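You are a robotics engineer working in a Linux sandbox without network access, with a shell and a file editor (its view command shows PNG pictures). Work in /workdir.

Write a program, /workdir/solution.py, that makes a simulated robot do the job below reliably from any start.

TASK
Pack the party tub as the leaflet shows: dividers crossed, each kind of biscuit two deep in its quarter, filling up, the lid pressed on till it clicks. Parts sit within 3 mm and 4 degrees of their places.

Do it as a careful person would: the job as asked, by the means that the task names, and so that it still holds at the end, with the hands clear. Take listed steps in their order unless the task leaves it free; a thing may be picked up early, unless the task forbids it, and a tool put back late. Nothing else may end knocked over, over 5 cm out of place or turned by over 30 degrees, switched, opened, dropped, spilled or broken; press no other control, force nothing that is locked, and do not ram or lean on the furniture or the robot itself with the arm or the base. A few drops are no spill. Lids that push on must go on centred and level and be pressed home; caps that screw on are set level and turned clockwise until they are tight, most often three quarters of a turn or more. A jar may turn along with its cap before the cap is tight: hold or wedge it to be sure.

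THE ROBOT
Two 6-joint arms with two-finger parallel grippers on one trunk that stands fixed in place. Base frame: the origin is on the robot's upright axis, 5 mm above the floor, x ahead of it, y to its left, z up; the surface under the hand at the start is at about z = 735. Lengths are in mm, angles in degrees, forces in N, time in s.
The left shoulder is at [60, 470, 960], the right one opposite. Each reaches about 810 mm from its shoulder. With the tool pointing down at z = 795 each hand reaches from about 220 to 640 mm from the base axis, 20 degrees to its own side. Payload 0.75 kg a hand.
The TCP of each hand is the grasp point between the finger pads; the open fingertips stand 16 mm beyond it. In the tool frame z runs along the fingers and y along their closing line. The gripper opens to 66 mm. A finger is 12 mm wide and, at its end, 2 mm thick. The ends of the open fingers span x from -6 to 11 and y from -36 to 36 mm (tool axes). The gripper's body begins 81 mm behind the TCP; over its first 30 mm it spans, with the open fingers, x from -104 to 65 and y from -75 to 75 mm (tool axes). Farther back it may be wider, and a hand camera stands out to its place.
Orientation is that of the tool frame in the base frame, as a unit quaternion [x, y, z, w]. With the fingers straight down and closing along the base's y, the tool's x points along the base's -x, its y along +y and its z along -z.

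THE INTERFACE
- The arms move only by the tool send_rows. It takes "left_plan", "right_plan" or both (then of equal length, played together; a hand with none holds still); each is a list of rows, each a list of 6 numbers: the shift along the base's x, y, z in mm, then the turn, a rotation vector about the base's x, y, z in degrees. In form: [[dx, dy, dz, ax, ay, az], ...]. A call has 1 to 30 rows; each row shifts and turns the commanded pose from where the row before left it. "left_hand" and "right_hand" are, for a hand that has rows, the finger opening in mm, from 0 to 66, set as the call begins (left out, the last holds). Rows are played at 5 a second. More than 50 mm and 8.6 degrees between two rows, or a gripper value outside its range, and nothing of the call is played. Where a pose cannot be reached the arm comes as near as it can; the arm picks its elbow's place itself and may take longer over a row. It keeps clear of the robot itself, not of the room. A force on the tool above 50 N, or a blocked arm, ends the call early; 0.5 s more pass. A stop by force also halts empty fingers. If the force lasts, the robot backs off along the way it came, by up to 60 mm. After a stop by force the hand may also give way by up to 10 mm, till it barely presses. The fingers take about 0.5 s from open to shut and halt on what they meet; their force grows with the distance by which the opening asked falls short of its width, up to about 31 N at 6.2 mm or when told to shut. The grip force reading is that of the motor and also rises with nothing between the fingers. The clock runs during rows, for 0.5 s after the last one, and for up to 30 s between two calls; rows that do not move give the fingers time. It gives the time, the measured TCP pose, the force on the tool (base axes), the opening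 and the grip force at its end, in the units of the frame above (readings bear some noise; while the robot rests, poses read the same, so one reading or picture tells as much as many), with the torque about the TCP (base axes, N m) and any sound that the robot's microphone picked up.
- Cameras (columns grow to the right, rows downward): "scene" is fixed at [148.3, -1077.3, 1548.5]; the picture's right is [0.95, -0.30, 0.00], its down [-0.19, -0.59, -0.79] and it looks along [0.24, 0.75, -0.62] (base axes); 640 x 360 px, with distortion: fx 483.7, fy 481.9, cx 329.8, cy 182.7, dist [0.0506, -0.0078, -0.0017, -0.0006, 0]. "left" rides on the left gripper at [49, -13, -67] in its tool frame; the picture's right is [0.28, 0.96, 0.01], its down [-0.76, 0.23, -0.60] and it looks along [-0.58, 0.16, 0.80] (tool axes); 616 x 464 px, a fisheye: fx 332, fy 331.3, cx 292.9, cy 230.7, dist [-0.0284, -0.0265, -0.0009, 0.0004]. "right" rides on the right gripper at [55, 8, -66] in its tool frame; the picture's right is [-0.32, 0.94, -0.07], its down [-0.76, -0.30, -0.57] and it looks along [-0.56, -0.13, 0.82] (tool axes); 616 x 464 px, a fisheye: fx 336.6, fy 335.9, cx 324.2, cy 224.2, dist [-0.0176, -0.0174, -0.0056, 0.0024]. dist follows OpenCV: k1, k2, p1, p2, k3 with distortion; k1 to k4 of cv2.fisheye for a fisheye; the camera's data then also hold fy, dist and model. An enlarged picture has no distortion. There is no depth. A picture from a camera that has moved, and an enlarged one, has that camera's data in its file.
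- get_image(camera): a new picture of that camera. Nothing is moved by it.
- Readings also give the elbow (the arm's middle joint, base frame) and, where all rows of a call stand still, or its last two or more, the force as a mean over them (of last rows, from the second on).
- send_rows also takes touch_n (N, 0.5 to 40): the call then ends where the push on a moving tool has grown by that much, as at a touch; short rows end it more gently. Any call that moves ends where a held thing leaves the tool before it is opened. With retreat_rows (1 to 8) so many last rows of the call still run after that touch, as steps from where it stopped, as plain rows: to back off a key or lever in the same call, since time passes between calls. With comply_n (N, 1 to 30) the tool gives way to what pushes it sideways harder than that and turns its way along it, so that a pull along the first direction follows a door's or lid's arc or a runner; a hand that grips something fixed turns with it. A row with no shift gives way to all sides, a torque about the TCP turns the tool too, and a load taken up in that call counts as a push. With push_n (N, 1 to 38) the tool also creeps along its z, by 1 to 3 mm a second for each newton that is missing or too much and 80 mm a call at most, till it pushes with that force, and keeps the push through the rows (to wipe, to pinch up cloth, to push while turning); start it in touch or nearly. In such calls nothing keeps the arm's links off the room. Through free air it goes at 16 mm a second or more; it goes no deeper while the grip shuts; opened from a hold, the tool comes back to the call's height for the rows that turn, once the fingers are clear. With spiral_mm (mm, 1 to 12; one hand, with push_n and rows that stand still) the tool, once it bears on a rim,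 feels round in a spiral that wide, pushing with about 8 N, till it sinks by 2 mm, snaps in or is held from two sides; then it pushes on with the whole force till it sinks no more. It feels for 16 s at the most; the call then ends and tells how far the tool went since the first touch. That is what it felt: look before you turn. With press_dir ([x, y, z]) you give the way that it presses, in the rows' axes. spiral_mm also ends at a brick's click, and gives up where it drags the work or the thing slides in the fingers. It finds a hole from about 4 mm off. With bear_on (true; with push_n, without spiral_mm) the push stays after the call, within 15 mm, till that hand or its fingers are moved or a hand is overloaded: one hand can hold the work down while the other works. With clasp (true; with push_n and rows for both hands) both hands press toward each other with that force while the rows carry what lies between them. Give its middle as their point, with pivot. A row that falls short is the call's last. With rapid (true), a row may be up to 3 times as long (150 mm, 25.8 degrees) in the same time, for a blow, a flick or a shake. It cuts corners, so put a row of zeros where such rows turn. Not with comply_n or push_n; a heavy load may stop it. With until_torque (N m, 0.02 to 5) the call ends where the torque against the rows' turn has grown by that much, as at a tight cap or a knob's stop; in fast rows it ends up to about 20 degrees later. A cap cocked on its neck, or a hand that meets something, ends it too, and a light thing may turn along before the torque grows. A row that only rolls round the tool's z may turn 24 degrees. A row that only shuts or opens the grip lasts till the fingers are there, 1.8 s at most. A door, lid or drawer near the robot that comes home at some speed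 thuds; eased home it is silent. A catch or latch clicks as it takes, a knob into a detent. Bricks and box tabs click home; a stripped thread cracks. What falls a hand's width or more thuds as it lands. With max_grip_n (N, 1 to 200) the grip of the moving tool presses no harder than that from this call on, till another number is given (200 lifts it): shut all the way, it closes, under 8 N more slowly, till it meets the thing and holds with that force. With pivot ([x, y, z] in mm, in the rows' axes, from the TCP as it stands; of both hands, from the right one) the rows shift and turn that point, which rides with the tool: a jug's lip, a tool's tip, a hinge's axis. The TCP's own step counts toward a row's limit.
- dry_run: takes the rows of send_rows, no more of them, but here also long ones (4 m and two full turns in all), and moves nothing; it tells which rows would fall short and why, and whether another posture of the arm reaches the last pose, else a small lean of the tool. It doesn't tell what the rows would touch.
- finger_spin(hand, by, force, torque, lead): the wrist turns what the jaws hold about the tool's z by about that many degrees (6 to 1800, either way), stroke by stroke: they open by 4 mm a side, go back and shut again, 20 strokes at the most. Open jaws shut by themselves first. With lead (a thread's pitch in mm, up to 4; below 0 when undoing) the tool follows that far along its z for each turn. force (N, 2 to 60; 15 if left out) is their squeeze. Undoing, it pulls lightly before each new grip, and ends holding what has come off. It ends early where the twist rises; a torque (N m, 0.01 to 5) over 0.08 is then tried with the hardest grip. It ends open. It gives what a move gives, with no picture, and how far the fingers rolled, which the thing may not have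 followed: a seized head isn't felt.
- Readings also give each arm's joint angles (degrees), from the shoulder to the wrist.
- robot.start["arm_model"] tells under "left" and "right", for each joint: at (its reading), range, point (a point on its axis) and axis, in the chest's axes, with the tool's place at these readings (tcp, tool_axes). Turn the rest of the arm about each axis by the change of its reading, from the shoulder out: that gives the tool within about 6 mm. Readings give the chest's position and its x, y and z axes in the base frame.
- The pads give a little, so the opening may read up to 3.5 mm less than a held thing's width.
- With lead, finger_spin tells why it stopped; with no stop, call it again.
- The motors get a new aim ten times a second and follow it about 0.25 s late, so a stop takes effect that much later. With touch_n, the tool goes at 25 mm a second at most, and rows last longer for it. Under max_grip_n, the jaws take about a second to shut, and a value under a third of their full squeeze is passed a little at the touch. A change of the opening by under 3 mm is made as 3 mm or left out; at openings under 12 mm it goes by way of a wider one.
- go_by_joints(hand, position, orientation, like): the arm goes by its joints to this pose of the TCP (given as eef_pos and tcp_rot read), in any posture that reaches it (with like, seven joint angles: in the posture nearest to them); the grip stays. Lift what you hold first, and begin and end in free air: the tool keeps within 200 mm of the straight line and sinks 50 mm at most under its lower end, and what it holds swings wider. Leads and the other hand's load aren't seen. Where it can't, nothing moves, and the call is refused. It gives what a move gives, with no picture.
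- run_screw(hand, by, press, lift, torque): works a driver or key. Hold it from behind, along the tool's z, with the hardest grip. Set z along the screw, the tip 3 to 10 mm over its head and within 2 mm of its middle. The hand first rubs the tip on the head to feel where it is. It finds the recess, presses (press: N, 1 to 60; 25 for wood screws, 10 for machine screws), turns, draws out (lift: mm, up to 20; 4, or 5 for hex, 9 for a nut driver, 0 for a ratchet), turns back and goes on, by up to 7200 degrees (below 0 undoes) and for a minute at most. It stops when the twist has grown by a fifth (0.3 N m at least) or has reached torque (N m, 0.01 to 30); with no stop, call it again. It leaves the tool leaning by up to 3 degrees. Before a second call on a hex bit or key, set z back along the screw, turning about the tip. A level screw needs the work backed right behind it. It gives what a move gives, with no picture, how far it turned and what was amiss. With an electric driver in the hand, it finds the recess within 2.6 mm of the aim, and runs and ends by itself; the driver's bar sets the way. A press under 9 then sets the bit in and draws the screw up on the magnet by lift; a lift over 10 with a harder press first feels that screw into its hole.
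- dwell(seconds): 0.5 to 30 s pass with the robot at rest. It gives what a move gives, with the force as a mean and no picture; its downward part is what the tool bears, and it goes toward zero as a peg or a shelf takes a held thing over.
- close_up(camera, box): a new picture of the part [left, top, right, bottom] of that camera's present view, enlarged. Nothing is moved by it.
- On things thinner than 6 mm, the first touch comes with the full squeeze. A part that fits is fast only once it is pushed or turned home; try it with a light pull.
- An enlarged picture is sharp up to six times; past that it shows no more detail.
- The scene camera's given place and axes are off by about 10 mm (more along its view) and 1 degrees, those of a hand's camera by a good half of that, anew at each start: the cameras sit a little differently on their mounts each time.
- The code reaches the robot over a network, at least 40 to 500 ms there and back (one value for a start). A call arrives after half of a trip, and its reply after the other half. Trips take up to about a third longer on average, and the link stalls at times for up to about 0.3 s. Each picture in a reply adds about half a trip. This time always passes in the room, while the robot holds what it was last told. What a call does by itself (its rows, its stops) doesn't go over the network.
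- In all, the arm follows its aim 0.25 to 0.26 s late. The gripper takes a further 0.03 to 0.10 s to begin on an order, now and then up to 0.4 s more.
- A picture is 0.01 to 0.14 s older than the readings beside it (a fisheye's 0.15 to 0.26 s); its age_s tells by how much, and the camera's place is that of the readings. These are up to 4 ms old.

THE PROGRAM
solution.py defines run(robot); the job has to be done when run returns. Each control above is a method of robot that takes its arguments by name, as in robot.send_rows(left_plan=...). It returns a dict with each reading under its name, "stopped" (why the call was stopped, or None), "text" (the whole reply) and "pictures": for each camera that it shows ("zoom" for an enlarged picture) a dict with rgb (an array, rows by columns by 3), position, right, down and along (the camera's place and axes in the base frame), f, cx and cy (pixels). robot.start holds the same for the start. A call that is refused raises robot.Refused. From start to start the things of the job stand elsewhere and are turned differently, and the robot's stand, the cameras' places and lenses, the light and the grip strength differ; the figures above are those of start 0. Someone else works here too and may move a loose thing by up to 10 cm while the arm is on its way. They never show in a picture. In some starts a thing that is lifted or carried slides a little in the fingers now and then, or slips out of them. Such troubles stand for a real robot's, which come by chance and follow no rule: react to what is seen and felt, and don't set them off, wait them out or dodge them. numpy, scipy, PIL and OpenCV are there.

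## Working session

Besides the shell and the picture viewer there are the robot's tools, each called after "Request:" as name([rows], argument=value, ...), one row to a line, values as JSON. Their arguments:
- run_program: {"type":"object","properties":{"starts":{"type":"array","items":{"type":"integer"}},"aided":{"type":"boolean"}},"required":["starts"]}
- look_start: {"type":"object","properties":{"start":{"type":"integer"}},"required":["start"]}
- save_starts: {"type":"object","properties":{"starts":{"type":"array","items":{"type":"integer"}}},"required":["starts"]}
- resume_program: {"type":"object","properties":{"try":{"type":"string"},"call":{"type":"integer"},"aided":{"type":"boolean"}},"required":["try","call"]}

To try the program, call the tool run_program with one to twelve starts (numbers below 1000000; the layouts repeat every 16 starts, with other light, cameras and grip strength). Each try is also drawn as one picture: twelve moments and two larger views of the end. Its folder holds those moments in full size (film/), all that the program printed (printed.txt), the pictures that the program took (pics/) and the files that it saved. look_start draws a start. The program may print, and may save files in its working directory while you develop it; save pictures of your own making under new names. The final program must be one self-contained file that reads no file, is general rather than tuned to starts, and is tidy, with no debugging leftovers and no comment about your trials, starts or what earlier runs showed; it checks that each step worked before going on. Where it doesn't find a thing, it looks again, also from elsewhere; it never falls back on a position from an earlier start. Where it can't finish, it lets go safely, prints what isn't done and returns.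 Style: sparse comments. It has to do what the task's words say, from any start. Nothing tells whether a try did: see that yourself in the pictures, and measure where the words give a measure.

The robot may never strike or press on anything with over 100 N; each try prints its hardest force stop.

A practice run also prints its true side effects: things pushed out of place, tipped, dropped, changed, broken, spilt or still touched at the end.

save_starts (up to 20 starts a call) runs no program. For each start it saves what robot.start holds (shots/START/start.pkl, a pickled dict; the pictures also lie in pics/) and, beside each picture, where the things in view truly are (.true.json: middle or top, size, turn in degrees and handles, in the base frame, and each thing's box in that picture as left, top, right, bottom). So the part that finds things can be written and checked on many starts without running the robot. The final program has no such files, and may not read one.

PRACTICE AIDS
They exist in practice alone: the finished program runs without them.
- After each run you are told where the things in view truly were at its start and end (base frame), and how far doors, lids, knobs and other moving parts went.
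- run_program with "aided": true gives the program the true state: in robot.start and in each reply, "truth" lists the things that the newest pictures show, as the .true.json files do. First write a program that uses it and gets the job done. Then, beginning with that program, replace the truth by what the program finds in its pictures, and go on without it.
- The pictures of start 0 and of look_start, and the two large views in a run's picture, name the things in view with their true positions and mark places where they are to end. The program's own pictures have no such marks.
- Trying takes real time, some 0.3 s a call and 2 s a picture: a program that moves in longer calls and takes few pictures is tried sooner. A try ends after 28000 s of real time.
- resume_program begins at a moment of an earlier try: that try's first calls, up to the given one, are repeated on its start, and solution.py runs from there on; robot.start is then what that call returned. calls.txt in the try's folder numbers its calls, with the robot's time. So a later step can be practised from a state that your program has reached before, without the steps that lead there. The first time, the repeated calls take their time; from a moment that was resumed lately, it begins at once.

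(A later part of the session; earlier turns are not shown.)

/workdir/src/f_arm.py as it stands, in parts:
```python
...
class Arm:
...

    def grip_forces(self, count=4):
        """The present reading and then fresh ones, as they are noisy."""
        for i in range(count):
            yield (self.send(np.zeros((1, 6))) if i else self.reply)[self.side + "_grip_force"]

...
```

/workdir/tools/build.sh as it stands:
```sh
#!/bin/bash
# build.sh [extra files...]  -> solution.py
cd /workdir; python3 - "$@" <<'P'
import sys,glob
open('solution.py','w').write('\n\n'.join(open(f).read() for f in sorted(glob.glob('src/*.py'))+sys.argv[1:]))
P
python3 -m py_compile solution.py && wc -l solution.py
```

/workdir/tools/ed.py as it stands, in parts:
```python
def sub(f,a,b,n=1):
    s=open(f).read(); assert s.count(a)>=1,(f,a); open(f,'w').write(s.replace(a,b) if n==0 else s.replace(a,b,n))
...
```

```bash
cd /workdir && python3 - <<'E'
import sys; sys.path.insert(0,'tools')
from ed import *
f='src/f_arm.py'
sub(f,'def grip_forces(self, count=4):','def grip_forces(self):')
sub(f,'        for i in range(count):\n            yield (self.send','        for i in range(7):\n            yield (self.send')
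sub(f,'> 0.9:','> 0.45:')
E
cat src/g_eyes.py
```

```text
# ---------------------------------------------------------------- finding and following things

class Thing:
    """How a part looks, the convex bodies that hide what is behind it, what it stands on,
    and its play there and in a grip."""

    def __init__(self, shape, pattern, bodies, level, play=(0.5, 0.4), slide=(2.5, 0.5, 2.5, 1, 4, 2)):
        self.shape, self.pattern, self.bodies, self.level = shape, pattern, bodies, level
        self.play, self.slide = spread(25, *play, 10), np.array(slide)


def biscuit(kind=None, channel="colour", play=(4, 3), squash=0.0):
    girth = GIRTHS.get(kind, 1.0)
    shape = partial(biscuit_shape, stretch=np.diag([girth, girth, 1]) - squash, channel=channel)
    return Thing(shape, BISCUIT_PATTERN, [np.r_[ring(22, 0, 16), ring(22, BISCUIT_HEIGHT, 16)]], TRAY_FLOOR, play)


def divider(slot, channel):
    bodies = [box((x, x + 38), (-1.5, 1.5), (0, DIVIDER_HEIGHT)) for x in range(-76, 76, 38)]
    return Thing(partial(divider_shape, slot=slot, channel=channel), DIVIDER_PATTERN, bodies, BOARD_TOP,
                 slide=(0.7, 0, 2.5, 0, 5, 0))


def kind_of(name):
    return name.split()[0]


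GIRTHS = dict(zip(KINDS, (0.99, 1.003, 1.014, 0.993)))
SLOTS = {"lower divider": 1, "upper divider": -1}
TUB = Thing(tub_shape, TUB_PATTERN, [], 0.0, (0.1, 0.1))
LID_BODIES = [KNOB] + [box((x, x + 54), (LID_PANE_HALF, LID_HALF), (3, 10)) @ R.T for R in SIDES for x in (-81, -27, 27)]
LID = Thing(lid_shape, LID_PATTERN, LID_BODIES, BOARD_TOP)
FALLEN_LID = Thing(lid_shape, LID_PATTERN, LID_BODIES, 22.0, (18, 12))


class Eyes:
    """Takes pictures and feeds what they show to the filter."""

    def __init__(self, robot, world, arms):
        self.robot, self.world, self.arms = robot, world, arms
        self.things = {}
        self.loose = set()
        self.serial = itertools.count(1)
        self.lenses = {camera: View(picture, camera) for camera, picture in robot.start["pictures"].items()}

    def calibrate(self, side, view):
        """Finds where a hand's camera truly sits from the outline of the fingers."""
        def shape(eye):
            return finger_shape(eye, self.arms[side].opening)

        T = self.world.pose(side, view.camera)
        pieces = apply(T, shape(inverse(T)[:3, 3])[0][1])
        inward = 3 * edge_normals(view.project(pieces))
        shifts = np.array(list(itertools.product(range(-20, 21), range(-20, 21), range(-21, 22, 3))), float)
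        pixels = view.project(pieces[:, 0] + shifts[:, None])
        light = np.minimum(view.channels["light"], 1.2)
        score = np.nansum(sample(light, pixels - inward) - sample(light, pixels + inward), 1)
        fit = self.world.fit(view, side, shape, shifted(T, shifts[score.argmax()]), 2.5)
        if fit.share > 0.7:
            self.world.accept(view, side, fit)
        return fit.share > 0.7

    def take(self, camera, points=None):
        """A new picture, enlarged round these points of the base frame where that helps."""
        lens, picture = self.lenses[camera], None
        if points is not None:
            pixels = lens.project(apply(inverse(self.world.pose(lens.camera)), points))
            low, high = np.clip(pixels.min(0), 0, lens.size), np.clip(pixels.max(0), 0, lens.size)
            if 20 < (high - low).min() and (high - low).max() < 430:
                box = [int(v) for v in np.r_[low, high]]
                picture = self.robot.close_up(camera=camera, box=box)["pictures"]["zoom"]
        if picture is None:
            picture = self.robot.get_image(camera=camera)["pictures"][camera]
        return View(picture, camera)

    def look(self, camera, points=None):
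        """A new picture with the robot masked."""
        return self.mask(self.take(camera, points))

    def mask(self, view):
        for side, arm in self.arms.items():
            T = self.world.pose(side, view.camera)
            for finger in (-1, 1):
                taper = np.concatenate([finger_corners(arm.opening, finger, length) for length in (15, 30, 45, 60)])
                for part in (taper, knuckle_corners(arm.opening, finger)):
                    view.hidden += view.patch(apply(T, part), 3)
        black = ((view.channels["light"] < 0.5) & (view.channels["colour"] < 0.45)).astype(np.float32)
        view.hidden += cv2.dilate(cv2.erode(black, np.ones((7, 7), np.uint8)), np.ones((11, 11), np.uint8))
        return view

    def candidates(self, view, thing, centre, radius, count):
        world = self.world
        base = world.pose("table")[2, 3] + thing.level * world.scale
        return thing.pattern.search(view, world.pose(view.camera), base, world.scale, centre, radius, count)

    def stand(self, name, thing, T):
        """Enters a thing as standing upright at about this place."""
        local = inverse(self.world.pose("table")) @ T
        anchor = frame(rot_z(yaw_of(local)), [*local[:2, 3], thing.level * self.world.scale])
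        self.things[name] = thing
        self.world.link(name, "table", anchor, thing.play)

    def placed(self, view, fit):
        """The pose of a fit in the base frame."""
        return self.world.pose(view.camera) @ frame(fit.pose[:3, :3], fit.pose[:3, 3] * self.world.scale)

    def trial(self, view, thing, T, reach=7.0):
        """Fits a thing near this pose without any change to what is known."""
        self.stand("trial", thing, T)
        return self.world.fit(view, "trial", thing.shape, reach=reach)

    def adopt(self, view, name, thing, T, share=0.6, count=22, reach=7.0):
        """Enters a thing afresh if the picture shows it near this pose."""
        fit = self.trial(view, thing, T, reach)
        good = fit.share >= share and fit.count >= count and fit.surprise < 5
        if good:
            self.stand(name, thing, T)
            self.world.accept(view, name, fit)
        return good

    def refit(self, view, name, start=None, reach=None):
        """Fits a known thing, beginning where it is thought to be or at this pose in the base frame."""
        if start is not None:
            start = inverse(self.world.pose(view.camera)) @ start
            start[:3, 3] /= self.world.scale
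        return self.world.fit(view, name, self.things[name].shape, start, reach)

    def best_fit(self, view, name, starts, reach=2.5):
        return max((self.refit(view, name, T, reach) for T in starts), key=lambda fit: fit.support - fit.surprise)

    def believe(self, view, name, fit, share, count):
        good = fit.share >= share and fit.count >= count and fit.surprise < 5
        if good:
            self.world.accept(view, name, fit)
        return good

    def track(self, view, name, share=0.6, count=16, start=None):
        """Refines a thing that is about where it is thought to be."""
        return self.believe(view, name, self.refit(view, name, start, None if start is None else 6.0), share, count)

    def track_held(self, view, arm):
        """Refines what a hand holds, which may have slid or swung between the fingers."""
        world, name, grip = self.world, arm.held, arm.side + " grip"
        world.fade(grip, 1.0, 0.05 * self.things[name].slide)
        firm, cov = self.refit(view, name), world.cov.copy()
        world.fade(grip, 1.0, self.things[name].slide)
        starts = [world.pose(grip) @ frame(rot_y(swing)) @ world.pose(name, grip) for swing in (0, -5, 5, -11, 11)]
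        slid = self.best_fit(view, name, starts)
        starts = [shifted(self.placed(view, slid), shift * world.pose(grip)[:3, 0]) for shift in range(-4, 5, 2)]
        slid = self.best_fit(view, name, starts, 1.3)
        seen = slid.support - slid.surprise > firm.support + 2.5 and self.believe(view, name, slid, 0.6, 14)
        if not seen:
            world.cov = cov
            seen = self.believe(view, name, firm, 0.5, 10) or self.track_swung(view, name, grip)
        view.hidden += self.patch(view, name)
        return seen

    def track_swung(self, view, name, grip):
        """Looks for a held thing that has been knocked far round between the fingers."""
        world = self.world
        (side, anchor), mean, cov = world.links[grip], world.mean.copy(), world.cov.copy()

        def swung(angle):
            world.link(grip, side, anchor @ frame(rot_y(angle)), self.things[name].slide)
            return self.refit(view, name, reach=6.0)

        if self.believe(view, name, swung(max(range(-60, 61, 6), key=lambda angle: swung(angle).support)), 0.7, 20):
            return True
        world.links[grip], world.mean, world.cov = (side, anchor), mean, cov
        return False

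    def patch(self, view, name):
        """A mask of what a thing covers in a picture."""
        T = self.world.pose(name, view.camera)
        return sum(view.patch(apply(T, body * self.world.scale), 2) for body in self.things[name].bodies)

    def track_tub(self, view, contents, rim=True):
        """Refines the tub's pose from its own outline and those of its contents, as one body."""
        world = self.world
        parts = [(self.things[name].shape, world.expect(name, "tub")[0]) for name in ["tub"] * rim + contents]

        def shape(eye):
            return [(channel, apply(T, pieces), np.hypot(roughness, 0.2)) for part, T in parts
                    for channel, pieces, roughness in part(apply(inverse(T), eye))]

        fit = max((world.fit(view, "tub", shape, reach=reach) for reach in (2.0, 4.5, 9.0)), key=lambda fit: fit.support)
        return self.believe(view, "tub", fit, 0.5, 14)

    def find(self, view, name):
        """Tracks the tub or the lid, and searches round its place if it is not there."""
        if self.track(view, name, share=0.68):
            return True
        thing, last = self.things[name], self.world.pose(name)
        for _, T in self.candidates(view, thing, last[:3, 3], 130, 3):
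            T = frame(rot_z(yaw_of(last) + wrap(yaw_of(T) - yaw_of(last), 90)), T[:3, 3])
            if self.track(view, name, 0.65, 22, T) or any(
                    self.adopt(view, name, thing, T, 0.7, 30, reach) for reach in (7.0, 18.0)):
                return True
        return False

    def within(self, name, point, margin=0.0):
        """Whether a point lies over or under the tub or the lid."""
        return bool(name in self.things and abs(apply(inverse(self.world.pose(name)), point)[:2]).max()
                    < TUB_HALF * self.world.scale + margin)

    def in_tub(self, point, margin=0.0):
        return self.within("tub", point, margin)

    def new_name(self, kind):
        return f"{kind} biscuit {next(self.serial)}"

    def of_kind(self, kind):
        return sorted(name for name in self.loose if kind_of(name) == kind)

    def notice_biscuits(self, view, play=(4, 3)):
        """Brings the list of biscuits outside the tub up to date. Returns those that the picture shows."""
        camera, seen = self.world.pose(view.camera), []
        for score, T in self.candidates(view, biscuit(), camera[:3, 3], 420, 24):
            if score < 0.6 or self.in_tub(T[:3, 3]):
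                continue
            fit = self.trial(view, biscuit(play=play), T)
            kind, T = biscuit_kind(view, fit.pose), frame(p=self.placed(view, fit)[:3, 3])
            if kind is None or fit.share < 0.7 or fit.count < 24:
                continue
            distances = {name: norm(self.world.pose(name)[:2, 3] - T[:2, 3]) for name in self.of_kind(kind)}
            name = min(distances, key=distances.get, default=None)
            if name is None or distances[name] > 36:
                name = self.new_name(kind)
            if name not in seen and (name in self.loose and self.track(view, name, start=T)
                                     or self.adopt(view, name, biscuit(kind, play=play), T)):
                self.loose.add(name)
                seen.append(name)
        for name in self.loose - set(seen):
            colour = visible(view, view.channels["colour"], self.world.pose(name, view.camera), ring(14, 8, 12))
            if (colour < 0.3).mean() > 0.9 and not self.in_tub(self.world.pose(name)[:3, 3]):
                self.loose.remove(name)
        return seen

    def blobs(self, view, kind, known, centre, radius):
        """The likeliest places for a biscuit of this kind other than the known ones."""
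        steps = np.arange(-radius, radius, 3.0)
        grid = np.dstack(np.meshgrid(centre[0] + steps, centre[1] + steps, self.world.pose("table")[2, 3] + 15))
        image = kind_mask(view.rgb, kind)
        for name in known:
            image = np.minimum(image, 1 - self.patch(view, name))
        solid = np.nan_to_num(visible(view, image, inverse(self.world.pose(view.camera)), grid))
        score = ndimage.gaussian_filter(solid, 4) - 1.5 * ndimage.gaussian_filter(solid, 12)
        peaks = (score == ndimage.maximum_filter(score, 15)) & (score > 0.1)
        return grid[peaks][np.argsort(-score[peaks])][:2]

    def fit_strays(self, shots, kind, centre):
        """The poses in the tub's frame of the biscuits of a kind that lie anyhow near a point.
        Each shot is a picture and the tub's pose as seen from its camera."""
        k = self.world.scale
        inside, centre = self.in_tub(centre), apply(inverse(self.world.pose("tub")), centre) / k
        disc = np.mgrid[-70:70:2.0, -70:70:2.0].reshape(2, -1).T
        places = np.mgrid[-51:52:3, -51:52:3, 6:55:3].reshape(3, -1).T + centre * [1, 1, 0]
        rays, backing = [], 0
        for view, T in shots:
            eye, dough = inverse(T)[:3, 3] / k, kind_mask(view.rgb, kind)
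            # another kind may cover this one
            votes = dough - (1 - dough) * (1 - 0.7 * np.max([kind_mask(view.rgb, other) for other in KINDS], 0))
            points = centre + disc[norm(disc) < 70] @ upright_on(unit(centre - eye))[:, :2].T
            rays.append(np.c_[points, unit(points - eye), np.nan_to_num(visible(view, votes, T, points * k))])
            backing += np.nan_to_num(visible(view, ndimage.grey_closing(dough, 41), T, places * k), nan=0.5)
        points, directions, votes = np.split(np.concatenate(rays), (3, 6), 1)
        depths = -points[:, :2] / directions[:, :2]
        met = points[:, None] + depths[..., None] * directions[:, None]
        depths[(abs(met[..., :2]).max(2) > DIVIDER_HALF) | (met[..., 2] > TUB_FLOOR + DIVIDER_HEIGHT)] = np.inf
        lines = Sightlines(points, directions, votes[:, 0], TUB_FLOOR if inside else -2)
        guesses = lines.explain(places[backing > backing.max() - 1.2], (depths.min(1), np.zeros(len(points), bool)),
                                0.3 if inside else 0.55)
        return [frame(upright_on(guess[3:]), k * (guess[:3] - BISCUIT_HEIGHT / 2 * guess[3:])) for guess in guesses]

    def biscuit_gap(self, name, points):
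        """How far the nearest of these points is outside a biscuit."""
        k = self.world.scale
        local = apply(inverse(self.world.pose(name)), points) - k * BISCUIT_MIDDLE
        return np.maximum(norm(local[:, :2]) - k * BISCUIT_RADIUS, abs(local[:, 2]) - k * BISCUIT_HEIGHT / 2).min()

    def divider_lines(self, view, centre, radius):
        """Poses of what may be upright dividers, unsure along their length."""
        world, lines = self.world, []
        base = world.pose("table")[2, 3] + BOARD_TOP * world.scale
        for pattern, least, most in ((DIVIDER_PATTERN, 0.55, 2), (RIDGE_PATTERN, 0.65, 4)):
            for score, T in pattern.search(view, world.pose(view.camera), base, world.scale, centre, radius, 14):
                if (score > least and len(lines) < most
                        and not any(self.within(name, T[:3, 3], 2) for name in ("tub", "lid"))
                        and all(abs(apply(inverse(other), T[:3, 3])[1]) > 12 for other in lines)):
                    lines.append(T)
        return lines

    def identify_divider(self, view, centre, name):
        """Enters the divider if the picture shows its slot. Tells whether it does."""
        options = []
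        for T in self.divider_lines(view, centre, 110):
            fit = self.trial(view, divider(0, "pale"), T, 5.0)
            scores = slot_scores(view, fit.pose)
            score, shift = scores[SLOTS[name]]
            if fit.share > 0.45 and score > max(1.2, scores[-SLOTS[name]][0]):
                options.append((score, self.placed(view, fit) @ frame(p=(shift * self.world.scale, 0, 0))))
        return any(self.adopt(view, name, divider(SLOTS[name], "pale"), T, 0.55, 20, 2.5)
                   for _, T in sorted(options, key=lambda option: -option[0]))

    def clutter(self, view, points):
        """How much edge or colour the picture shows at points of the base frame, from 0 to 1; NaN if unseen."""
        light = np.log(view.channels["light"])
        edges = cv2.morphologyEx(cv2.blur(light, (3, 3)), cv2.MORPH_GRADIENT, np.ones((3, 3), np.uint8))
        image = np.clip(np.maximum(edges / 0.2 - 0.25, view.channels["colour"] / 0.3 - 1), 0, 1)
        return visible(view, image, inverse(self.world.pose(view.camera)), points)

    def crowding(self, view, middle, headings):
        """For each heading of the hand: how much is in the fingers' way beside a biscuit.
        A straight edge counts most, as a finger outside the tray's rim would take the tray along."""
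        radius = BISCUIT_RADIUS * self.world.scale
        turns, distances = np.arange(0, 360, 10)[:, None], radius + np.arange(-3, 14)
        lines = around([[across, along, 0] for across in distances for along in range(-21, 22, 3)], len(turns))
        clutter = np.nan_to_num(self.clutter(view, middle + lines), nan=0.2).reshape(len(turns), len(distances), -1)
        rims = np.minimum(2 * np.percentile(clutter, 15, 2), 1)
        pads = around([[x, radius + y, 0] for x in (-8, -4, 0, 4, 8) for y in (4, 6, 8, 10, 13)], 2)
        for heading in headings:
            angles = np.radians(turns - heading)
            reach = (radius + 7.5) * abs(np.sin(angles)) + 5 * abs(np.cos(angles))
            yield (rims * np.clip((reach + 4 - distances) / 8, 0, 1.5)).max() + np.nan_to_num(
                self.clutter(view, middle + pads @ rot_z(heading).T), nan=0.3).mean()

    def read_leaflet(self, side):
        """The kinds in the order of the quarters, if this camera sees them drawn behind the tub."""
        tub = self.world.pose("tub")
        camera = inverse(self.world.pose(side + " camera"))
        up, across = np.mgrid[420:30:-1, 450:-450:-1]
        plane = apply(tub, np.dstack([300 + 0.57 * up, across, 0.82 * up]))

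        def read(view, points):
            return drawn_order(np.nan_to_num(visible(view, view.rgb, camera, points), nan=0.5))

        score, _, (row, column) = read(self.look(side), plane)
        if score < 0.04:
            return None
        panel = plane[max(row - 55, 0):row + 55, max(column - 55, 0):column + 55]
        score, order, _ = read(self.take(side, panel[::10, ::10].reshape(-1, 3)), panel)
        return order if score > 0.15 else None
```

```bash
cd /workdir && tools/build.sh dev/trace.py
```

```text
2353 solution.py
```

Request:
run_program(starts=[56,62,63,64,65,66,67,68,69,70,71,72], aided=true)

```text
start 56: the program ran to its end; ended at 827 s after 423 calls; force stops 0; side effects: none; picture: runs/035_start56/film.png
truly, at the start (base frame, mm): party tub middle [472.0, -197.0, 766.0], turned -73.0 degrees; tub divider middle [499.0, -559.0, 767.0], turned 158.0 degrees; tub divider middle [494.0, -627.0, 767.0], turned -178.0 degrees; pandan biscuit middle [355.0, -45.0, 752.0], turned -145.0 degrees; pandan biscuit middle [404.0, 99.0, 752.0], turned -150.0 degrees; chocolate biscuit middle [329.0, 151.0, 752.0], turned -147.0 degrees; chocolate biscuit middle [415.0, 190.0, 752.0], turned 60.0 degrees; strawberry biscuit middle [339.0, 88.0, 752.0], turned 22.0 degrees; strawberry biscuit middle [335.0, 17.0, 752.0], turned 159.0 degrees; butter biscuit middle [425.0, 45.0, 752.0], turned -148.0 degrees; butter biscuit middle [421.0, -45.0, 752.0], turned 81.0 degrees; tub lid middle [477.0, -420.0, 766.0], turned 97.0 degrees; biscuit tray middle [387.0, 68.0, 746.0], turned -86.0 degrees; lower bearing block middle [515.0, 206.0, 750.0], turned -60.0 degrees; lower bearing block middle [496.0, 262.0, 750.0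], turned -95.0 degrees; middle bearing block middle [580.0, 178.0, 762.0], turned -49.0 degrees
truly, at the end (base frame, mm):

start 62: the program ran to its end; ended at 829 s after 440 calls; force stops 0; side effects: none; picture: runs/035_start62/film.png
truly, at the start (base frame, mm): party tub middle [329.0, -77.0, 754.0], turned -90.0 degrees; tub divider middle [349.0, -409.0, 756.0], turned -174.0 degrees; tub divider middle [355.0, -462.0, 756.0], turned -156.0 degrees; chocolate biscuit middle [364.0, 186.0, 741.0], turned -153.0 degrees; chocolate biscuit middle [385.0, 128.0, 741.0], turned 51.0 degrees; pandan biscuit middle [370.0, 242.0, 741.0], turned 24.0 degrees; pandan biscuit middle [315.0, 108.0, 741.0], turned 38.0 degrees; strawberry biscuit middle [289.0, 312.0, 741.0], turned 10.0 degrees; strawberry biscuit middle [301.0, 175.0, 741.0], turned 46.0 degrees; butter biscuit middle [288.0, 235.0, 741.0], turned 57.0 degrees; butter biscuit middle [357.0, 305.0, 741.0], turned -122.0 degrees; tub lid middle [411.0, -289.0, 755.0], turned -74.0 degrees; lower bearing block middle [447.0, 326.0, 741.0], turned -91.0 degrees; biscuit tray middle [325.0, 214.0, 737.0], turned -82.0 degrees; middle bearing block middle [523.0, 330.0, 754.0], turned -83.0 degrees; middle bearing block middle [507.0, 401.0, 754.0], turned -78.0 degrees
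truly, at the end (base frame, mm): party tub middle [328.0, -74.0, 754.0], turned -89.0 degrees; tub divider middle [328.0, -74.0, 752.0], turned -89.0 degrees; tub divider middle [328.0, -74.0, 752.0], turned -180.0 degrees; chocolate biscuit middle [365.0, -36.0, 753.0], turned -31.0 degrees; pandan biscuit middle [365.0, -112.0, 753.0], turned 134.0 degrees; pandan biscuit middle [364.0, -112.0, 741.0], turned 68.0 degrees; strawberry biscuit middle [290.0, -112.0, 753.0], turned -121.0 degrees; strawberry biscuit middle [291.0, -113.0, 741.0], turned 92.0 degrees; butter biscuit middle [289.0, -38.0, 741.0], turned 42.0 degrees; butter biscuit middle [290.0, -39.0, 753.0], turned 178.0 degrees; tub lid middle [328.0, -74.0, 786.0], turned 1.0 degrees; lid board middle [342.0, -342.0, 741.0], turned -84.0 degrees; lower bearing block middle [459.0, 443.0, 741.0], turned -27.0 degrees; middle bearing block middle [507.0, 401.0, 754.0], turned -78.0 degrees; lower bearing block middle [447.0, 326.0, 741.0], turned -91.0 degrees; middle bearing block middle [523.0, 330.0, 754.0], turned -83.0 degrees

start 63: the program ran to its end; ended at 816 s after 418 calls; force stops 0; side effects: none; picture: runs/035_start63/film.png
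truly, at the start (base frame, mm): party tub middle [439.0, -220.0, 759.0], turned -98.0 degrees; tub divider middle [407.0, -584.0, 761.0], turned 176.0 degrees; tub divider middle [396.0, -625.0, 761.0], turned 172.0 degrees; chocolate biscuit middle [345.0, 28.0, 745.0], turned -92.0 degrees; chocolate biscuit middle [308.0, 98.0, 745.0], turned -51.0 degrees; pandan biscuit middle [388.0, 65.0, 745.0], turned -82.0 degrees; pandan biscuit middle [360.0, 135.0, 745.0], turned -164.0 degrees; strawberry biscuit middle [415.0, 2.0, 745.0], turned -84.0 degrees; strawberry biscuit middle [290.0, 162.0, 745.0], turned 84.0 degrees; butter biscuit middle [359.0, -46.0, 745.0], turned -37.0 degrees; butter biscuit middle [366.0, 205.0, 745.0], turned 0.0 degrees; tub lid middle [417.0, -448.0, 760.0], turned 107.0 degrees; biscuit tray middle [353.0, 81.0, 739.0], turned -73.0 degrees; lid board middle [412.0, -511.0, 745.0], turned -94.0 degrees; lower bearing block middle [476.0, 230.0, 743.0], turned -56.0 degrees; middle bearing block middle [529.0, 190.0, 754.0], turned -27.0 degrees
truly, at the end (base frame, mm): party tub middle [441.0, -218.0, 759.0], turned -99.0 degrees; tub divider middle [441.0, -219.0, 756.0], turned -99.0 degrees; tub divider middle [442.0, -219.0, 756.0], turned 171.0 degrees; chocolate biscuit middle [487.0, -184.0, 745.0], turned 178.0 degrees; chocolate biscuit middle [489.0, -185.0, 757.0], turned -142.0 degrees; pandan biscuit middle [476.0, -265.0, 745.0], turned -127.0 degrees; pandan biscuit middle [475.0, -265.0, 757.0], turned 104.0 degrees; strawberry biscuit middle [394.0, -253.0, 745.0], turned 65.0 degrees; strawberry biscuit middle [393.0, -252.0, 757.0], turned -72.0 degrees; butter biscuit middle [407.0, -171.0, 745.0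], turned -22.0 degrees; butter biscuit middle [408.0, -170.0, 757.0], turned -81.0 degrees; tub lid middle [441.0, -218.0, 793.0], turned 171.0 degrees; lid board middle [412.0, -511.0, 745.0], turned -94.0 degrees; lower bearing block middle [409.0, 321.0, 743.0], turned -94.0 degrees; middle bearing block middle [483.0, 303.0, 754.0], turned -136.0 degrees; lower bearing block middle [476.0, 230.0, 743.0], turned -56.0 degrees
[290] pack the biscuits: the pandan biscuit 3 has moved
[385] press the lid on: the lid lies askew on the tub

start 64: the program ran to its end; ended at 896 s after 513 calls; force stops 0; side effects: none; picture: runs/035_start64/film.png
truly, at the start (base frame, mm): party tub middle [383.0, -60.0, 757.0], turned -98.0 degrees; tub divider middle [326.0, -404.0, 759.0], turned -174.0 degrees; tub divider middle [347.0, -438.0, 759.0], turned -175.0 degrees; pandan biscuit middle [371.0, 67.0, 744.0], turned 18.0 degrees; pandan biscuit middle [302.0, 269.0, 744.0], turned -10.0 degrees; chocolate biscuit middle [391.0, 127.0, 744.0], turned 37.0 degrees; chocolate biscuit middle [326.0, 204.0, 744.0], turned -118.0 degrees; strawberry biscuit middle [306.0, 137.0, 744.0], turned 66.0 degrees; strawberry biscuit middle [378.0, 229.0, 744.0], turned 40.0 degrees; butter biscuit middle [385.0, 293.0, 744.0], turned 77.0 degrees; butter biscuit middle [313.0, 83.0, 744.0], turned -99.0 degrees; tub lid middle [305.0, -270.0, 758.0], turned -165.0 degrees; lower bearing block middle [356.0, 378.0, 743.0], turned -107.0 degrees; middle bearing block middle [486.0, 348.0, 754.0], turned -96.0 degrees; lower bearing block middle [441.0, 391.0, 743.0], turned -52.0 degrees; biscuit tray middle [346.0, 184.0, 739.0], turned -87.0 degrees
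truly, at the end (base frame, mm): party tub middle [385.0, -63.0, 757.0], turned -97.0 degrees; tub divider middle [385.0, -63.0, 755.0], turned -98.0 degrees; tub divider middle [385.0, -63.0, 755.0], turned 172.0 degrees; pandan biscuit middle [426.0, -30.0, 756.0], turned -173.0 degrees; chocolate biscuit middle [417.0, -104.0, 744.0], turned 25.0 degrees; chocolate biscuit middle [417.0, -103.0, 756.0], turned -143.0 degrees; strawberry biscuit middle [344.0, -96.0, 744.0], turned 19.0 degrees; strawberry biscuit middle [344.0, -94.0, 756.0], turned 56.0 degrees; butter biscuit middle [351.0, -19.0, 756.0], turned -61.0 degrees; butter biscuit middle [353.0, -21.0, 744.0], turned 128.0 degrees; tub lid middle [385.0, -63.0, 788.0], turned -97.0 degrees; lower bearing block middle [356.0, 378.0, 743.0], turned -107.0 degrees; lid board middle [319.0, -338.0, 744.0], turned -84.0 degrees; middle bearing block middle [484.0, 471.0, 754.0], turned -62.0 degrees; lower bearing block middle [441.0, 391.0, 743.0], turned -52.0 degrees; middle bearing block middle [486.0, 348.0, 754.0], turned -96.0 degrees
[292] pack the biscuits: the butter biscuit 6 has moved
[484] press the lid on: the lid lies askew on the tub

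start 65: the program ran to its end; ended at 761 s after 448 calls; force stops 0; side effects: biscuit chocolate broken; biscuit pandan broken; picture: runs/035_start65/film.png
truly, at the start (base frame, mm): party tub middle [401.0, -345.0, 760.0], turned -95.0 degrees; tub divider middle [297.0, -692.0, 761.0], turned 157.0 degrees; tub divider middle [296.0, -741.0, 761.0], turned 157.0 degrees; pandan biscuit middle [369.0, 54.0, 745.0], turned -62.0 degrees; pandan biscuit middle [418.0, -16.0, 745.0], turned 78.0 degrees; chocolate biscuit middle [352.0, -188.0, 745.0], turned -126.0 degrees; chocolate biscuit middle [436.0, -118.0, 745.0], turned 88.0 degrees; strawberry biscuit middle [368.0, -119.0, 745.0], turned 99.0 degrees; strawberry biscuit middle [437.0, 56.0, 745.0], turned 148.0 degrees; butter biscuit middle [348.0, -25.0, 745.0], turned -80.0 degrees; butter biscuit middle [437.0, -181.0, 745.0], turned 164.0 degrees; tub lid middle [319.0, -558.0, 760.0], turned 2.0 degrees; biscuit tray middle [394.0, -69.0, 740.0], turned -90.0 degrees; lower bearing block middle [542.0, 63.0, 745.0], turned -49.0 degrees; lower bearing block middle [561.0, 150.0, 745.0], turned -45.0 degrees; lid board middle [326.0, -624.0, 746.0], turned -113.0 degrees
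truly, at the end (base frame, mm): party tub middle [402.0, -346.0, 760.0], turned -96.0 degrees; tub divider middle [403.0, -346.0, 757.0], turned -96.0 degrees; tub divider middle [403.0, -346.0, 757.0], turned 174.0 degrees; pandan biscuit middle [448.0, -309.0, 756.0], turned -153.0 degrees; pandan biscuit middle [448.0, -309.0, 745.0], turned 25.0 degrees; chocolate biscuit middle [439.0, -390.0, 746.0], turned 174.0 degrees; chocolate biscuit middle [437.0, -390.0, 758.0], turned 58.0 degrees; strawberry biscuit middle [358.0, -381.0, 746.0], turned 39.0 degrees; strawberry biscuit middle [358.0, -381.0, 758.0], turned 123.0 degrees; butter biscuit middle [365.0, -301.0, 758.0], turned -96.0 degrees; butter biscuit middle [366.0, -299.0, 746.0], turned 133.0 degrees; tub lid middle [402.0, -346.0, 794.0], turned -6.0 degrees; lid board middle [326.0, -624.0, 746.0], turned -113.0 degrees; handwheel roller middle [694.0, 496.0, 772.0], turned -107.0 degrees
[417] press the lid on: the lid lies askew on the tub

start 66: the program ran to its end; ended at 180 s after 108 calls; force stops 0; side effects: the hand isn't clear of biscuit butter; picture: runs/035_start66/film.png
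truly, at the start (base frame, mm): party tub middle [314.0, -282.0, 756.0], turned -96.0 degrees; tub divider middle [251.0, -602.0, 758.0], turned 170.0 degrees; tub divider middle [228.0, -672.0, 758.0], turned 171.0 degrees; pandan biscuit middle [259.0, 87.0, 743.0], turned -112.0 degrees; pandan biscuit middle [286.0, 142.0, 743.0], turned -69.0 degrees; chocolate biscuit middle [300.0, 1.0, 743.0], turned -131.0 degrees; chocolate biscuit middle [261.0, -45.0, 743.0], turned -129.0 degrees; strawberry biscuit middle [242.0, 31.0, 743.0], turned 127.0 degrees; strawberry biscuit middle [313.0, 56.0, 743.0], turned -144.0 degrees; butter biscuit middle [353.0, 145.0, 743.0], turned 74.0 degrees; butter biscuit middle [199.0, -48.0, 743.0], turned 100.0 degrees; tub lid middle [252.0, -474.0, 757.0], turned -107.0 degrees; lower bearing block middle [417.0, 98.0, 742.0], turned -45.0 degrees; biscuit tray middle [271.0, 53.0, 738.0], turned -112.0 degrees; middle bearing block middle [501.0, 119.0, 755.0], turned -96.0 degrees; lower bearing block middle [434.0, 239.0, 742.0], turned -59.0 degrees
truly, at the end (base frame, mm): party tub middle [313.0, -283.0, 756.0], turned -95.0 degrees; tub divider middle [313.0, -283.0, 754.0], turned -95.0 degrees; tub divider middle [312.0, -283.0, 754.0], turned 174.0 degrees; pandan biscuit middle [259.0, 87.0, 743.0], turned -112.0 degrees; pandan biscuit middle [286.0, 142.0, 743.0], turned -69.0 degrees; chocolate biscuit middle [300.0, 1.0, 743.0], turned -131.0 degrees; chocolate biscuit middle [261.0, -45.0, 743.0], turned -129.0 degrees; strawberry biscuit middle [242.0, 31.0, 743.0], turned 127.0 degrees; strawberry biscuit middle [313.0, 56.0, 743.0], turned -144.0 degrees; butter biscuit middle [353.0, 145.0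, 743.0], turned 74.0 degrees; butter biscuit middle [199.0, -48.0, 743.0], turned 100.0 degrees; tub lid middle [252.0, -474.0, 757.0], turned -107.0 degrees; biscuit tray middle [271.0, 53.0, 738.0], turned -112.0 degrees; lower bearing block middle [417.0, 98.0, 742.0], turned -45.0 degrees; handwheel roller middle [504.0, 661.0, 771.0], turned -44.0 degrees; middle bearing block middle [501.0, 119.0, 755.0], turned -96.0 degrees
Traceback (most recent call last):
  File "solution.py", line 2349, in run
    try: _run(Spy(robot))
         ~~~~^^^^^^^^^^^^
  File "solution.py", line 2197, in run
    while steps and attempt(*steps[0]):
                    ~~~~~~~^^^^^^^^^^^
  File "solution.py", line 2188, in attempt
    step()
    ~~~~^^
  File "solution.py", line 2273, in g
    r=f(s,*a,**k)
  File "solution.py", line 2065, in pack_biscuits
    self.fetch_biscuit(quarter)
    ~~~~~~~~~~~~~~~~~~^^^^^^^^^
  File "solution.py", line 2273, in g
    r=f(s,*a,**k)
  File "solution.py", line 1891, in fetch_biscuit
    self.take_biscuit(arm, name, *self.biscuit_hold(arm, name, view, pitch))
    ~~~~~~~~~~~~~~~~~^^^^^^^^^^^^^^^^^^^^^^^^^^^^^^^^^^^^^^^^^^^^^^^^^^^^^^^
  File "solution.py", line 2273, in g
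    r=f(s,*a,**k)
  File "solution.py", line 1813, in take_biscuit
    arm.go(grasp(0), within=1.4, upright=0.8, step=4)
    ~~~~~~^^^^^^^^^^^^^^^^^^^^^^^^^^^^^^^^^^^^^^^^^^^
  File "solution.py", line 2261, in _g
    n=CALLS[0]; _g0(s,*p,**k)
                ~~~^^^^^^^^^^
  File "solution.py", line 943, in go
    if self.reply[self.side + "_mean force"][2] > 10:
       ~~~~~~~~~~^^^^^^^^^^^^^^^^^^^^^^^^^^^
KeyError: 'right_mean force'

start 67: the program ran to its end; ended at 1054 s after 520 calls; force stops 0; side effects: none; picture: runs/035_start67/film.png
truly, at the start (base frame, mm): party tub middle [486.0, -114.0, 769.0], turned -84.0 degrees; tub divider middle [628.0, -431.0, 771.0], turned -163.0 degrees; tub divider middle [663.0, -467.0, 771.0], turned -136.0 degrees; chocolate biscuit middle [433.0, 33.0, 757.0], turned 94.0 degrees; chocolate biscuit middle [332.0, 154.0, 757.0], turned -49.0 degrees; pandan biscuit middle [431.0, 150.0, 757.0], turned 166.0 degrees; pandan biscuit middle [410.0, 84.0, 757.0], turned -93.0 degrees; strawberry biscuit middle [399.0, 249.0, 757.0], turned -66.0 degrees; strawberry biscuit middle [347.0, 101.0, 757.0], turned -86.0 degrees; butter biscuit middle [334.0, 217.0, 757.0], turned 6.0 degrees; butter biscuit middle [341.0, 6.0, 757.0], turned -169.0 degrees; tub lid middle [576.0, -302.0, 770.0], turned -21.0 degrees; biscuit tray middle [382.0, 133.0, 752.0], turned -84.0 degrees; lower bearing block middle [508.0, 288.0, 757.0], turned -56.0 degrees; lower bearing block middle [461.0, 365.0, 757.0], turned -35.0 degrees; middle bearing block middle [620.0, 282.0, 769.0], turned -16.0 degrees
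truly, at the end (base frame, mm): party tub middle [487.0, -115.0, 769.0], turned -84.0 degrees; tub divider middle [486.0, -115.0, 767.0], turned -84.0 degrees; tub divider middle [487.0, -115.0, 767.0], turned -174.0 degrees; chocolate biscuit middle [519.0, -75.0, 768.0], turned 97.0 degrees; pandan biscuit middle [528.0, -147.0, 768.0], turned 108.0 degrees; pandan biscuit middle [527.0, -147.0, 757.0], turned -162.0 degrees; strawberry biscuit middle [454.0, -155.0, 768.0], turned -115.0 degrees; strawberry biscuit middle [454.0, -155.0, 757.0], turned -154.0 degrees; butter biscuit middle [446.0, -83.0, 768.0], turned -59.0 degrees; butter biscuit middle [446.0, -82.0, 757.0], turned 100.0 degrees; tub lid middle [487.0, -115.0, 799.0], turned 6.0 degrees; lower bearing block middle [461.0, 365.0, 757.0], turned -35.0 degrees; middle bearing block middle [528.0, 437.0, 769.0], turned -78.0 degrees; lower bearing block middle [508.0, 288.0, 757.0], turned -56.0 degrees; handwheel roller middle [397.0, 759.0, 785.0], turned -66.0 degrees; lid board middle [584.0, -384.0, 757.0], turned -46.0 degrees
[324] pack the biscuits: the pandan biscuit 2 has moved
[360] pack the biscuits: the fingers missed the pandan biscuit 9
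[377] pack the biscuits: the right arm was stopped: stopped in row 4 (right hand): the held thing left the tool
[379] pack the biscuits: the pandan biscuit 10 has left the fingers

start 68: the program ran to its end; ended at 792 s after 404 calls; force stops 0; side effects: none; picture: runs/035_start68/film.png
truly, at the start (base frame, mm): party tub middle [422.0, -43.0, 761.0], turned -99.0 degrees; tub divider middle [411.0, -379.0, 763.0], turned -166.0 degrees; tub divider middle [423.0, -417.0, 763.0], turned -168.0 degrees; chocolate biscuit middle [423.0, 273.0, 749.0], turned -60.0 degrees; chocolate biscuit middle [352.0, 113.0, 749.0], turned -87.0 degrees; pandan biscuit middle [360.0, 262.0, 749.0], turned -174.0 degrees; pandan biscuit middle [435.0, 133.0, 749.0], turned -25.0 degrees; strawberry biscuit middle [354.0, 178.0, 749.0], turned 18.0 degrees; strawberry biscuit middle [459.0, 323.0, 749.0], turned 61.0 degrees; butter biscuit middle [426.0, 186.0, 749.0], turned 48.0 degrees; butter biscuit middle [365.0, 317.0, 749.0], turned -104.0 degrees; tub lid middle [388.0, -271.0, 762.0], turned 23.0 degrees; biscuit tray middle [403.0, 224.0, 744.0], turned -91.0 degrees; lower bearing block middle [475.0, 448.0, 748.0], turned -47.0 degrees; lower bearing block middle [543.0, 363.0, 748.0], turned -88.0 degrees; middle bearing block middle [597.0, 328.0, 760.0], turned -55.0 degrees
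truly, at the end (base frame, mm): party tub middle [423.0, -41.0, 761.0], turned -100.0 degrees; tub divider middle [423.0, -41.0, 759.0], turned 80.0 degrees; tub divider middle [423.0, -41.0, 759.0], turned 170.0 degrees; chocolate biscuit middle [468.0, -10.0, 760.0], turned 94.0 degrees; pandan biscuit middle [453.0, -82.0, 760.0], turned 164.0 degrees; pandan biscuit middle [453.0, -83.0, 748.0], turned -1.0 degrees; strawberry biscuit middle [380.0, -70.0, 748.0], turned -32.0 degrees; strawberry biscuit middle [380.0, -72.0, 760.0], turned 9.0 degrees; butter biscuit middle [392.0, 3.0, 760.0], turned -59.0 degrees; tub lid middle [423.0, -41.0, 793.0], turned 80.0 degrees; lower bearing block middle [475.0, 448.0, 748.0], turned -47.0 degrees; lid board middle [394.0, -314.0, 748.0], turned -76.0 degrees; middle bearing block middle [569.0, 430.0, 760.0], turned -115.0 degrees; lower bearing block middle [543.0, 363.0, 748.0], turned -88.0 degrees; biscuit tray middle [403.0, 224.0, 744.0], turned -91.0 degrees; middle bearing block middle [597.0, 328.0, 760.0], turned -55.0 degrees
[144] pack the biscuits: the strawberry biscuit 4 has moved

start 69: the program ran to its end; ended at 1692 s after 725 calls; force stops 0; side effects: biscuit butter broken; picture: runs/035_start69/film.png
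truly, at the start (base frame, mm): party tub middle [420.0, -34.0, 763.0], turned -67.0 degrees; tub divider middle [434.0, -371.0, 764.0], turned -173.0 degrees; tub divider middle [434.0, -406.0, 764.0], turned -167.0 degrees; pandan biscuit middle [316.0, 181.0, 750.0], turned -135.0 degrees; pandan biscuit middle [292.0, 311.0, 750.0], turned 0.0 degrees; chocolate biscuit middle [249.0, 150.0, 750.0], turned -97.0 degrees; chocolate biscuit middle [319.0, 115.0, 750.0], turned -175.0 degrees; strawberry biscuit middle [233.0, 303.0, 750.0], turned -80.0 degrees; strawberry biscuit middle [309.0, 250.0, 750.0], turned -175.0 degrees; butter biscuit middle [263.0, 99.0, 750.0], turned 115.0 degrees; butter biscuit middle [247.0, 220.0, 750.0], turned 111.0 degrees; tub lid middle [439.0, -258.0, 763.0], turned -80.0 degrees; middle bearing block middle [471.0, 316.0, 762.0], turned -137.0 degrees; lower bearing block middle [395.0, 375.0, 750.0], turned -31.0 degrees; upper bearing block middle [514.0, 382.0, 761.0], turned -131.0 degrees; biscuit tray middle [281.0, 198.0, 746.0], turned -82.0 degrees
truly, at the end (base frame, mm): party tub middle [428.0, -35.0, 763.0], turned -72.0 degrees; tub divider middle [428.0, -35.0, 761.0], turned -72.0 degrees; tub divider middle [428.0, -35.0, 761.0], turned 18.0 degrees; pandan biscuit middle [452.0, 11.0, 760.0], turned -155.0 degrees; pandan biscuit middle [454.0, 12.0, 749.0], turned -48.0 degrees; chocolate biscuit middle [473.0, -58.0, 762.0], turned -21.0 degrees; chocolate biscuit middle [473.0, -59.0, 750.0], turned -89.0 degrees; strawberry biscuit middle [405.0, -81.0, 762.0], turned 6.0 degrees; strawberry biscuit middle [404.0, -81.0, 750.0], turned 106.0 degrees; butter biscuit middle [382.0, -11.0,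 749.0], turned -174.0 degrees; butter biscuit middle [383.0, -11.0, 760.0], turned -171.0 degrees; tub lid middle [428.0, -35.0, 794.0], turned -72.0 degrees; lower bearing block middle [404.0, 459.0, 750.0], turned -81.0 degrees; lower bearing block middle [395.0, 375.0, 750.0], turned -31.0 degrees; middle bearing block middle [477.0, 454.0, 762.0], turned -78.0 degrees; upper bearing block middle [514.0, 382.0, 761.0], turned -131.0 degrees
[368] pack the biscuits: the left arm was stopped: stopped in row 7 (left hand): the held thing left the tool
[395] pack the biscuits: the fingers missed the pandan biscuit 9
[417] pack the biscuits: the fingers missed the pandan biscuit 11
[440] pack the biscuits: the fingers missed the pandan biscuit 14
[464] pack the biscuits: the fingers missed the pandan biscuit 15
[482] pack the biscuits: the pandan biscuit 17 has left the fingers
[500] pack the biscuits: the fingers missed the pandan biscuit 19

start 70: the program ran to its end; ended at 625 s after 327 calls; force stops 0; side effects: none; picture: runs/035_start70/film.png
truly, at the start (base frame, mm): party tub middle [327.0, -246.0, 772.0], turned -103.0 degrees; tub divider middle [329.0, -576.0, 773.0], turned 175.0 degrees; tub divider middle [314.0, -642.0, 773.0], turned 176.0 degrees; chocolate biscuit middle [385.0, -40.0, 759.0], turned 8.0 degrees; chocolate biscuit middle [453.0, 95.0, 759.0], turned 71.0 degrees; pandan biscuit middle [350.0, 49.0, 759.0], turned 5.0 degrees; pandan biscuit middle [337.0, -5.0, 759.0], turned 95.0 degrees; strawberry biscuit middle [439.0, 16.0, 759.0], turned -44.0 degrees; strawberry biscuit middle [360.0, -95.0, 759.0], turned -62.0 degrees; butter biscuit middle [309.0, -81.0, 759.0], turned 61.0 degrees;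 butter biscuit middle [385.0, 108.0, 759.0], turned 94.0 degrees; tub lid middle [354.0, -449.0, 772.0], turned -92.0 degrees; biscuit tray middle [378.0, 11.0, 754.0], turned -108.0 degrees; lower bearing block middle [553.0, 123.0, 758.0], turned -103.0 degrees; lower bearing block middle [535.0, 175.0, 758.0], turned -96.0 degrees; middle bearing block middle [615.0, 88.0, 768.0], turned -107.0 degrees
truly, at the end (base frame, mm): party tub middle [327.0, -247.0, 772.0], turned -103.0 degrees; tub divider middle [327.0, -247.0, 769.0], turned -103.0 degrees; tub divider middle [327.0, -247.0, 769.0], turned 167.0 degrees; chocolate biscuit middle [372.0, -219.0, 759.0], turned 38.0 degrees; chocolate biscuit middle [373.0, -219.0, 770.0], turned 53.0 degrees; pandan biscuit middle [355.0, -293.0, 770.0], turned 81.0 degrees; pandan biscuit middle [355.0, -293.0, 759.0], turned -25.0 degrees; strawberry biscuit middle [282.0, -274.0, 770.0], turned -28.0 degrees; strawberry biscuit middle [281.0, -275.0, 759.0], turned -33.0 degrees; butter biscuit middle [301.0, -202.0, 759.0], turned 31.0 degrees; butter biscuit middle [300.0, -201.0, 770.0], turned 45.0 degrees; tub lid middle [327.0, -247.0, 803.0], turned -13.0 degrees; lid board middle [335.0, -509.0, 759.0], turned -95.0 degrees; handwheel roller middle [633.0, 602.0, 783.0], turned -78.0 degrees; party tub leaflet middle [671.0, -335.0, 882.0], turned -98.0 degrees; lower bearing block middle [535.0, 175.0, 758.0], turned -96.0 degrees

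start 71: the program ran to its end; ended at 1007 s after 500 calls; force stops 0; side effects: roller low0 tipped; roller low0 was pushed out of place; picture: runs/035_start71/film.png
truly, at the start (base frame, mm): party tub middle [374.0, -251.0, 769.0], turned -99.0 degrees; tub divider middle [292.0, -584.0, 770.0], turned 180.0 degrees; tub divider middle [301.0, -615.0, 770.0], turned 172.0 degrees; pandan biscuit middle [314.0, 183.0, 756.0], turned -94.0 degrees; pandan biscuit middle [366.0, 27.0, 756.0], turned 0.0 degrees; chocolate biscuit middle [302.0, -23.0, 756.0], turned 72.0 degrees; chocolate biscuit middle [304.0, 127.0, 756.0], turned 37.0 degrees; strawberry biscuit middle [302.0, 36.0, 756.0], turned 152.0 degrees; strawberry biscuit middle [379.0, -41.0, 756.0], turned -111.0 degrees; butter biscuit middle [363.0, 202.0, 756.0], turned 7.0 degrees; butter biscuit middle [388.0, 87.0, 756.0], turned 157.0 degrees; tub lid middle [292.0, -463.0, 769.0], turned -161.0 degrees; biscuit tray middle [335.0, 72.0, 752.0], turned -90.0 degrees; lower bearing block middle [484.0, 176.0, 756.0], turned -102.0 degrees; lower bearing block middle [410.0, 283.0, 756.0], turned -80.0 degrees; middle bearing block middle [543.0, 129.0, 768.0], turned -116.0 degrees
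truly, at the end (base frame, mm): party tub middle [375.0, -253.0, 769.0], turned -99.0 degrees; tub divider middle [375.0, -253.0, 767.0], turned -99.0 degrees; tub divider middle [375.0, -253.0, 767.0], turned 171.0 degrees; pandan biscuit middle [417.0, -223.0, 768.0], turned -179.0 degrees; pandan biscuit middle [417.0, -223.0, 756.0], turned -84.0 degrees; chocolate biscuit middle [405.0, -295.0, 768.0], turned -82.0 degrees; strawberry biscuit middle [332.0, -284.0, 768.0], turned 72.0 degrees; butter biscuit middle [343.0, -211.0, 756.0], turned 69.0 degrees; butter biscuit middle [343.0, -212.0, 768.0], turned 152.0 degrees; tub lid middle [375.0, -253.0, 799.0], turned 171.0 degrees; lid board middle [291.0, -518.0, 756.0], turned -90.0 degrees; handwheel roller middle [451.0, 652.0, 785.0], turned -93.0 degrees; roller rest middle [498.0, 665.0, 767.0], turned -93.0 degrees; plain roller middle [546.0, 656.0, 785.0], turned -93.0 degrees; middle bearing block middle [538.0, 289.0, 768.0], turned -59.0 degrees; upper bearing block middle [552.0, 232.0, 767.0], turned -51.0 degrees
[102] pack the biscuits: the fingers missed the butter biscuit 4
[221] pack the biscuits: the fingers missed the butter biscuit 10
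[225] pack the biscuits: the butter biscuit 9 has moved
[239] pack the biscuits: the left arm was stopped: stopped in row 5 (left hand): the held thing left the tool
[255] pack the biscuits: the fingers missed the butter biscuit 12
[270] pack the biscuits: the fingers missed the butter biscuit 13
[285] pack the biscuits: the fingers missed the butter biscuit 14
[323] pack the biscuits: the fingers missed the butter biscuit 16
[442] pack the biscuits: the left arm was stopped: stopped in row 3 (left hand): the held thing left the tool

start 72: the program ran to its end; ended at 785 s after 446 calls; force stops 0; side effects: none; picture: runs/035_start72/film.png
truly, at the start (base frame, mm): party tub middle [472.0, -197.0, 766.0], turned -73.0 degrees; tub divider middle [499.0, -559.0, 767.0], turned 158.0 degrees; tub divider middle [494.0, -627.0, 767.0], turned -178.0 degrees; pandan biscuit middle [355.0, -45.0, 752.0], turned -145.0 degrees; pandan biscuit middle [404.0, 99.0, 752.0], turned -150.0 degrees; chocolate biscuit middle [329.0, 151.0, 752.0], turned -147.0 degrees; chocolate biscuit middle [415.0, 190.0, 752.0], turned 60.0 degrees; strawberry biscuit middle [339.0, 88.0, 752.0], turned 22.0 degrees; strawberry biscuit middle [335.0, 17.0, 752.0], turned 159.0 degrees; butter biscuit middle [425.0, 45.0, 752.0], turned -148.0 degrees; butter biscuit middle [421.0, -45.0, 752.0], turned 81.0 degrees; tub lid middle [477.0, -420.0, 766.0], turned 97.0 degrees; biscuit tray middle [387.0, 68.0, 746.0], turned -86.0 degrees; lower bearing block middle [515.0, 206.0, 750.0], turned -60.0 degrees; lower bearing block middle [496.0, 262.0, 750.0], turned -95.0 degrees; middle bearing block middle [580.0, 178.0, 762.0], turned -49.0 degrees
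truly, at the end (base frame, mm): party tub middle [471.0, -194.0, 766.0], turned -73.0 degrees; tub divider middle [471.0, -194.0, 763.0], turned -72.0 degrees; tub divider middle [471.0, -194.0, 763.0], turned -163.0 degrees; pandan biscuit middle [497.0, -142.0, 752.0], turned -174.0 degrees; pandan biscuit middle [498.0, -142.0, 764.0], turned 119.0 degrees; chocolate biscuit middle [523.0, -221.0, 764.0], turned 44.0 degrees; strawberry biscuit middle [444.0, -245.0, 764.0], turned -57.0 degrees; strawberry biscuit middle [444.0, -247.0, 752.0], turned 175.0 degrees; butter biscuit middle [419.0, -167.0, 764.0], turned -46.0 degrees; butter biscuit middle [419.0, -167.0, 752.0], turned -9.0 degrees; tub lid middle [471.0, -194.0, 800.0], turned 107.0 degrees; lid board middle [487.0, -480.0, 752.0], turned -85.0 degrees; handwheel roller middle [479.0, 667.0, 777.0], turned -70.0 degrees; lower bearing block middle [496.0, 262.0, 750.0], turned -95.0 degrees; roller rest middle [515.0, 697.0, 761.0], turned -70.0 degrees; plain roller middle [561.0, 707.0, 777.0], turned -70.0 degrees
[335] pack the biscuits: the right arm was stopped: stopped in row 5 (right hand): the held thing left the tool
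```

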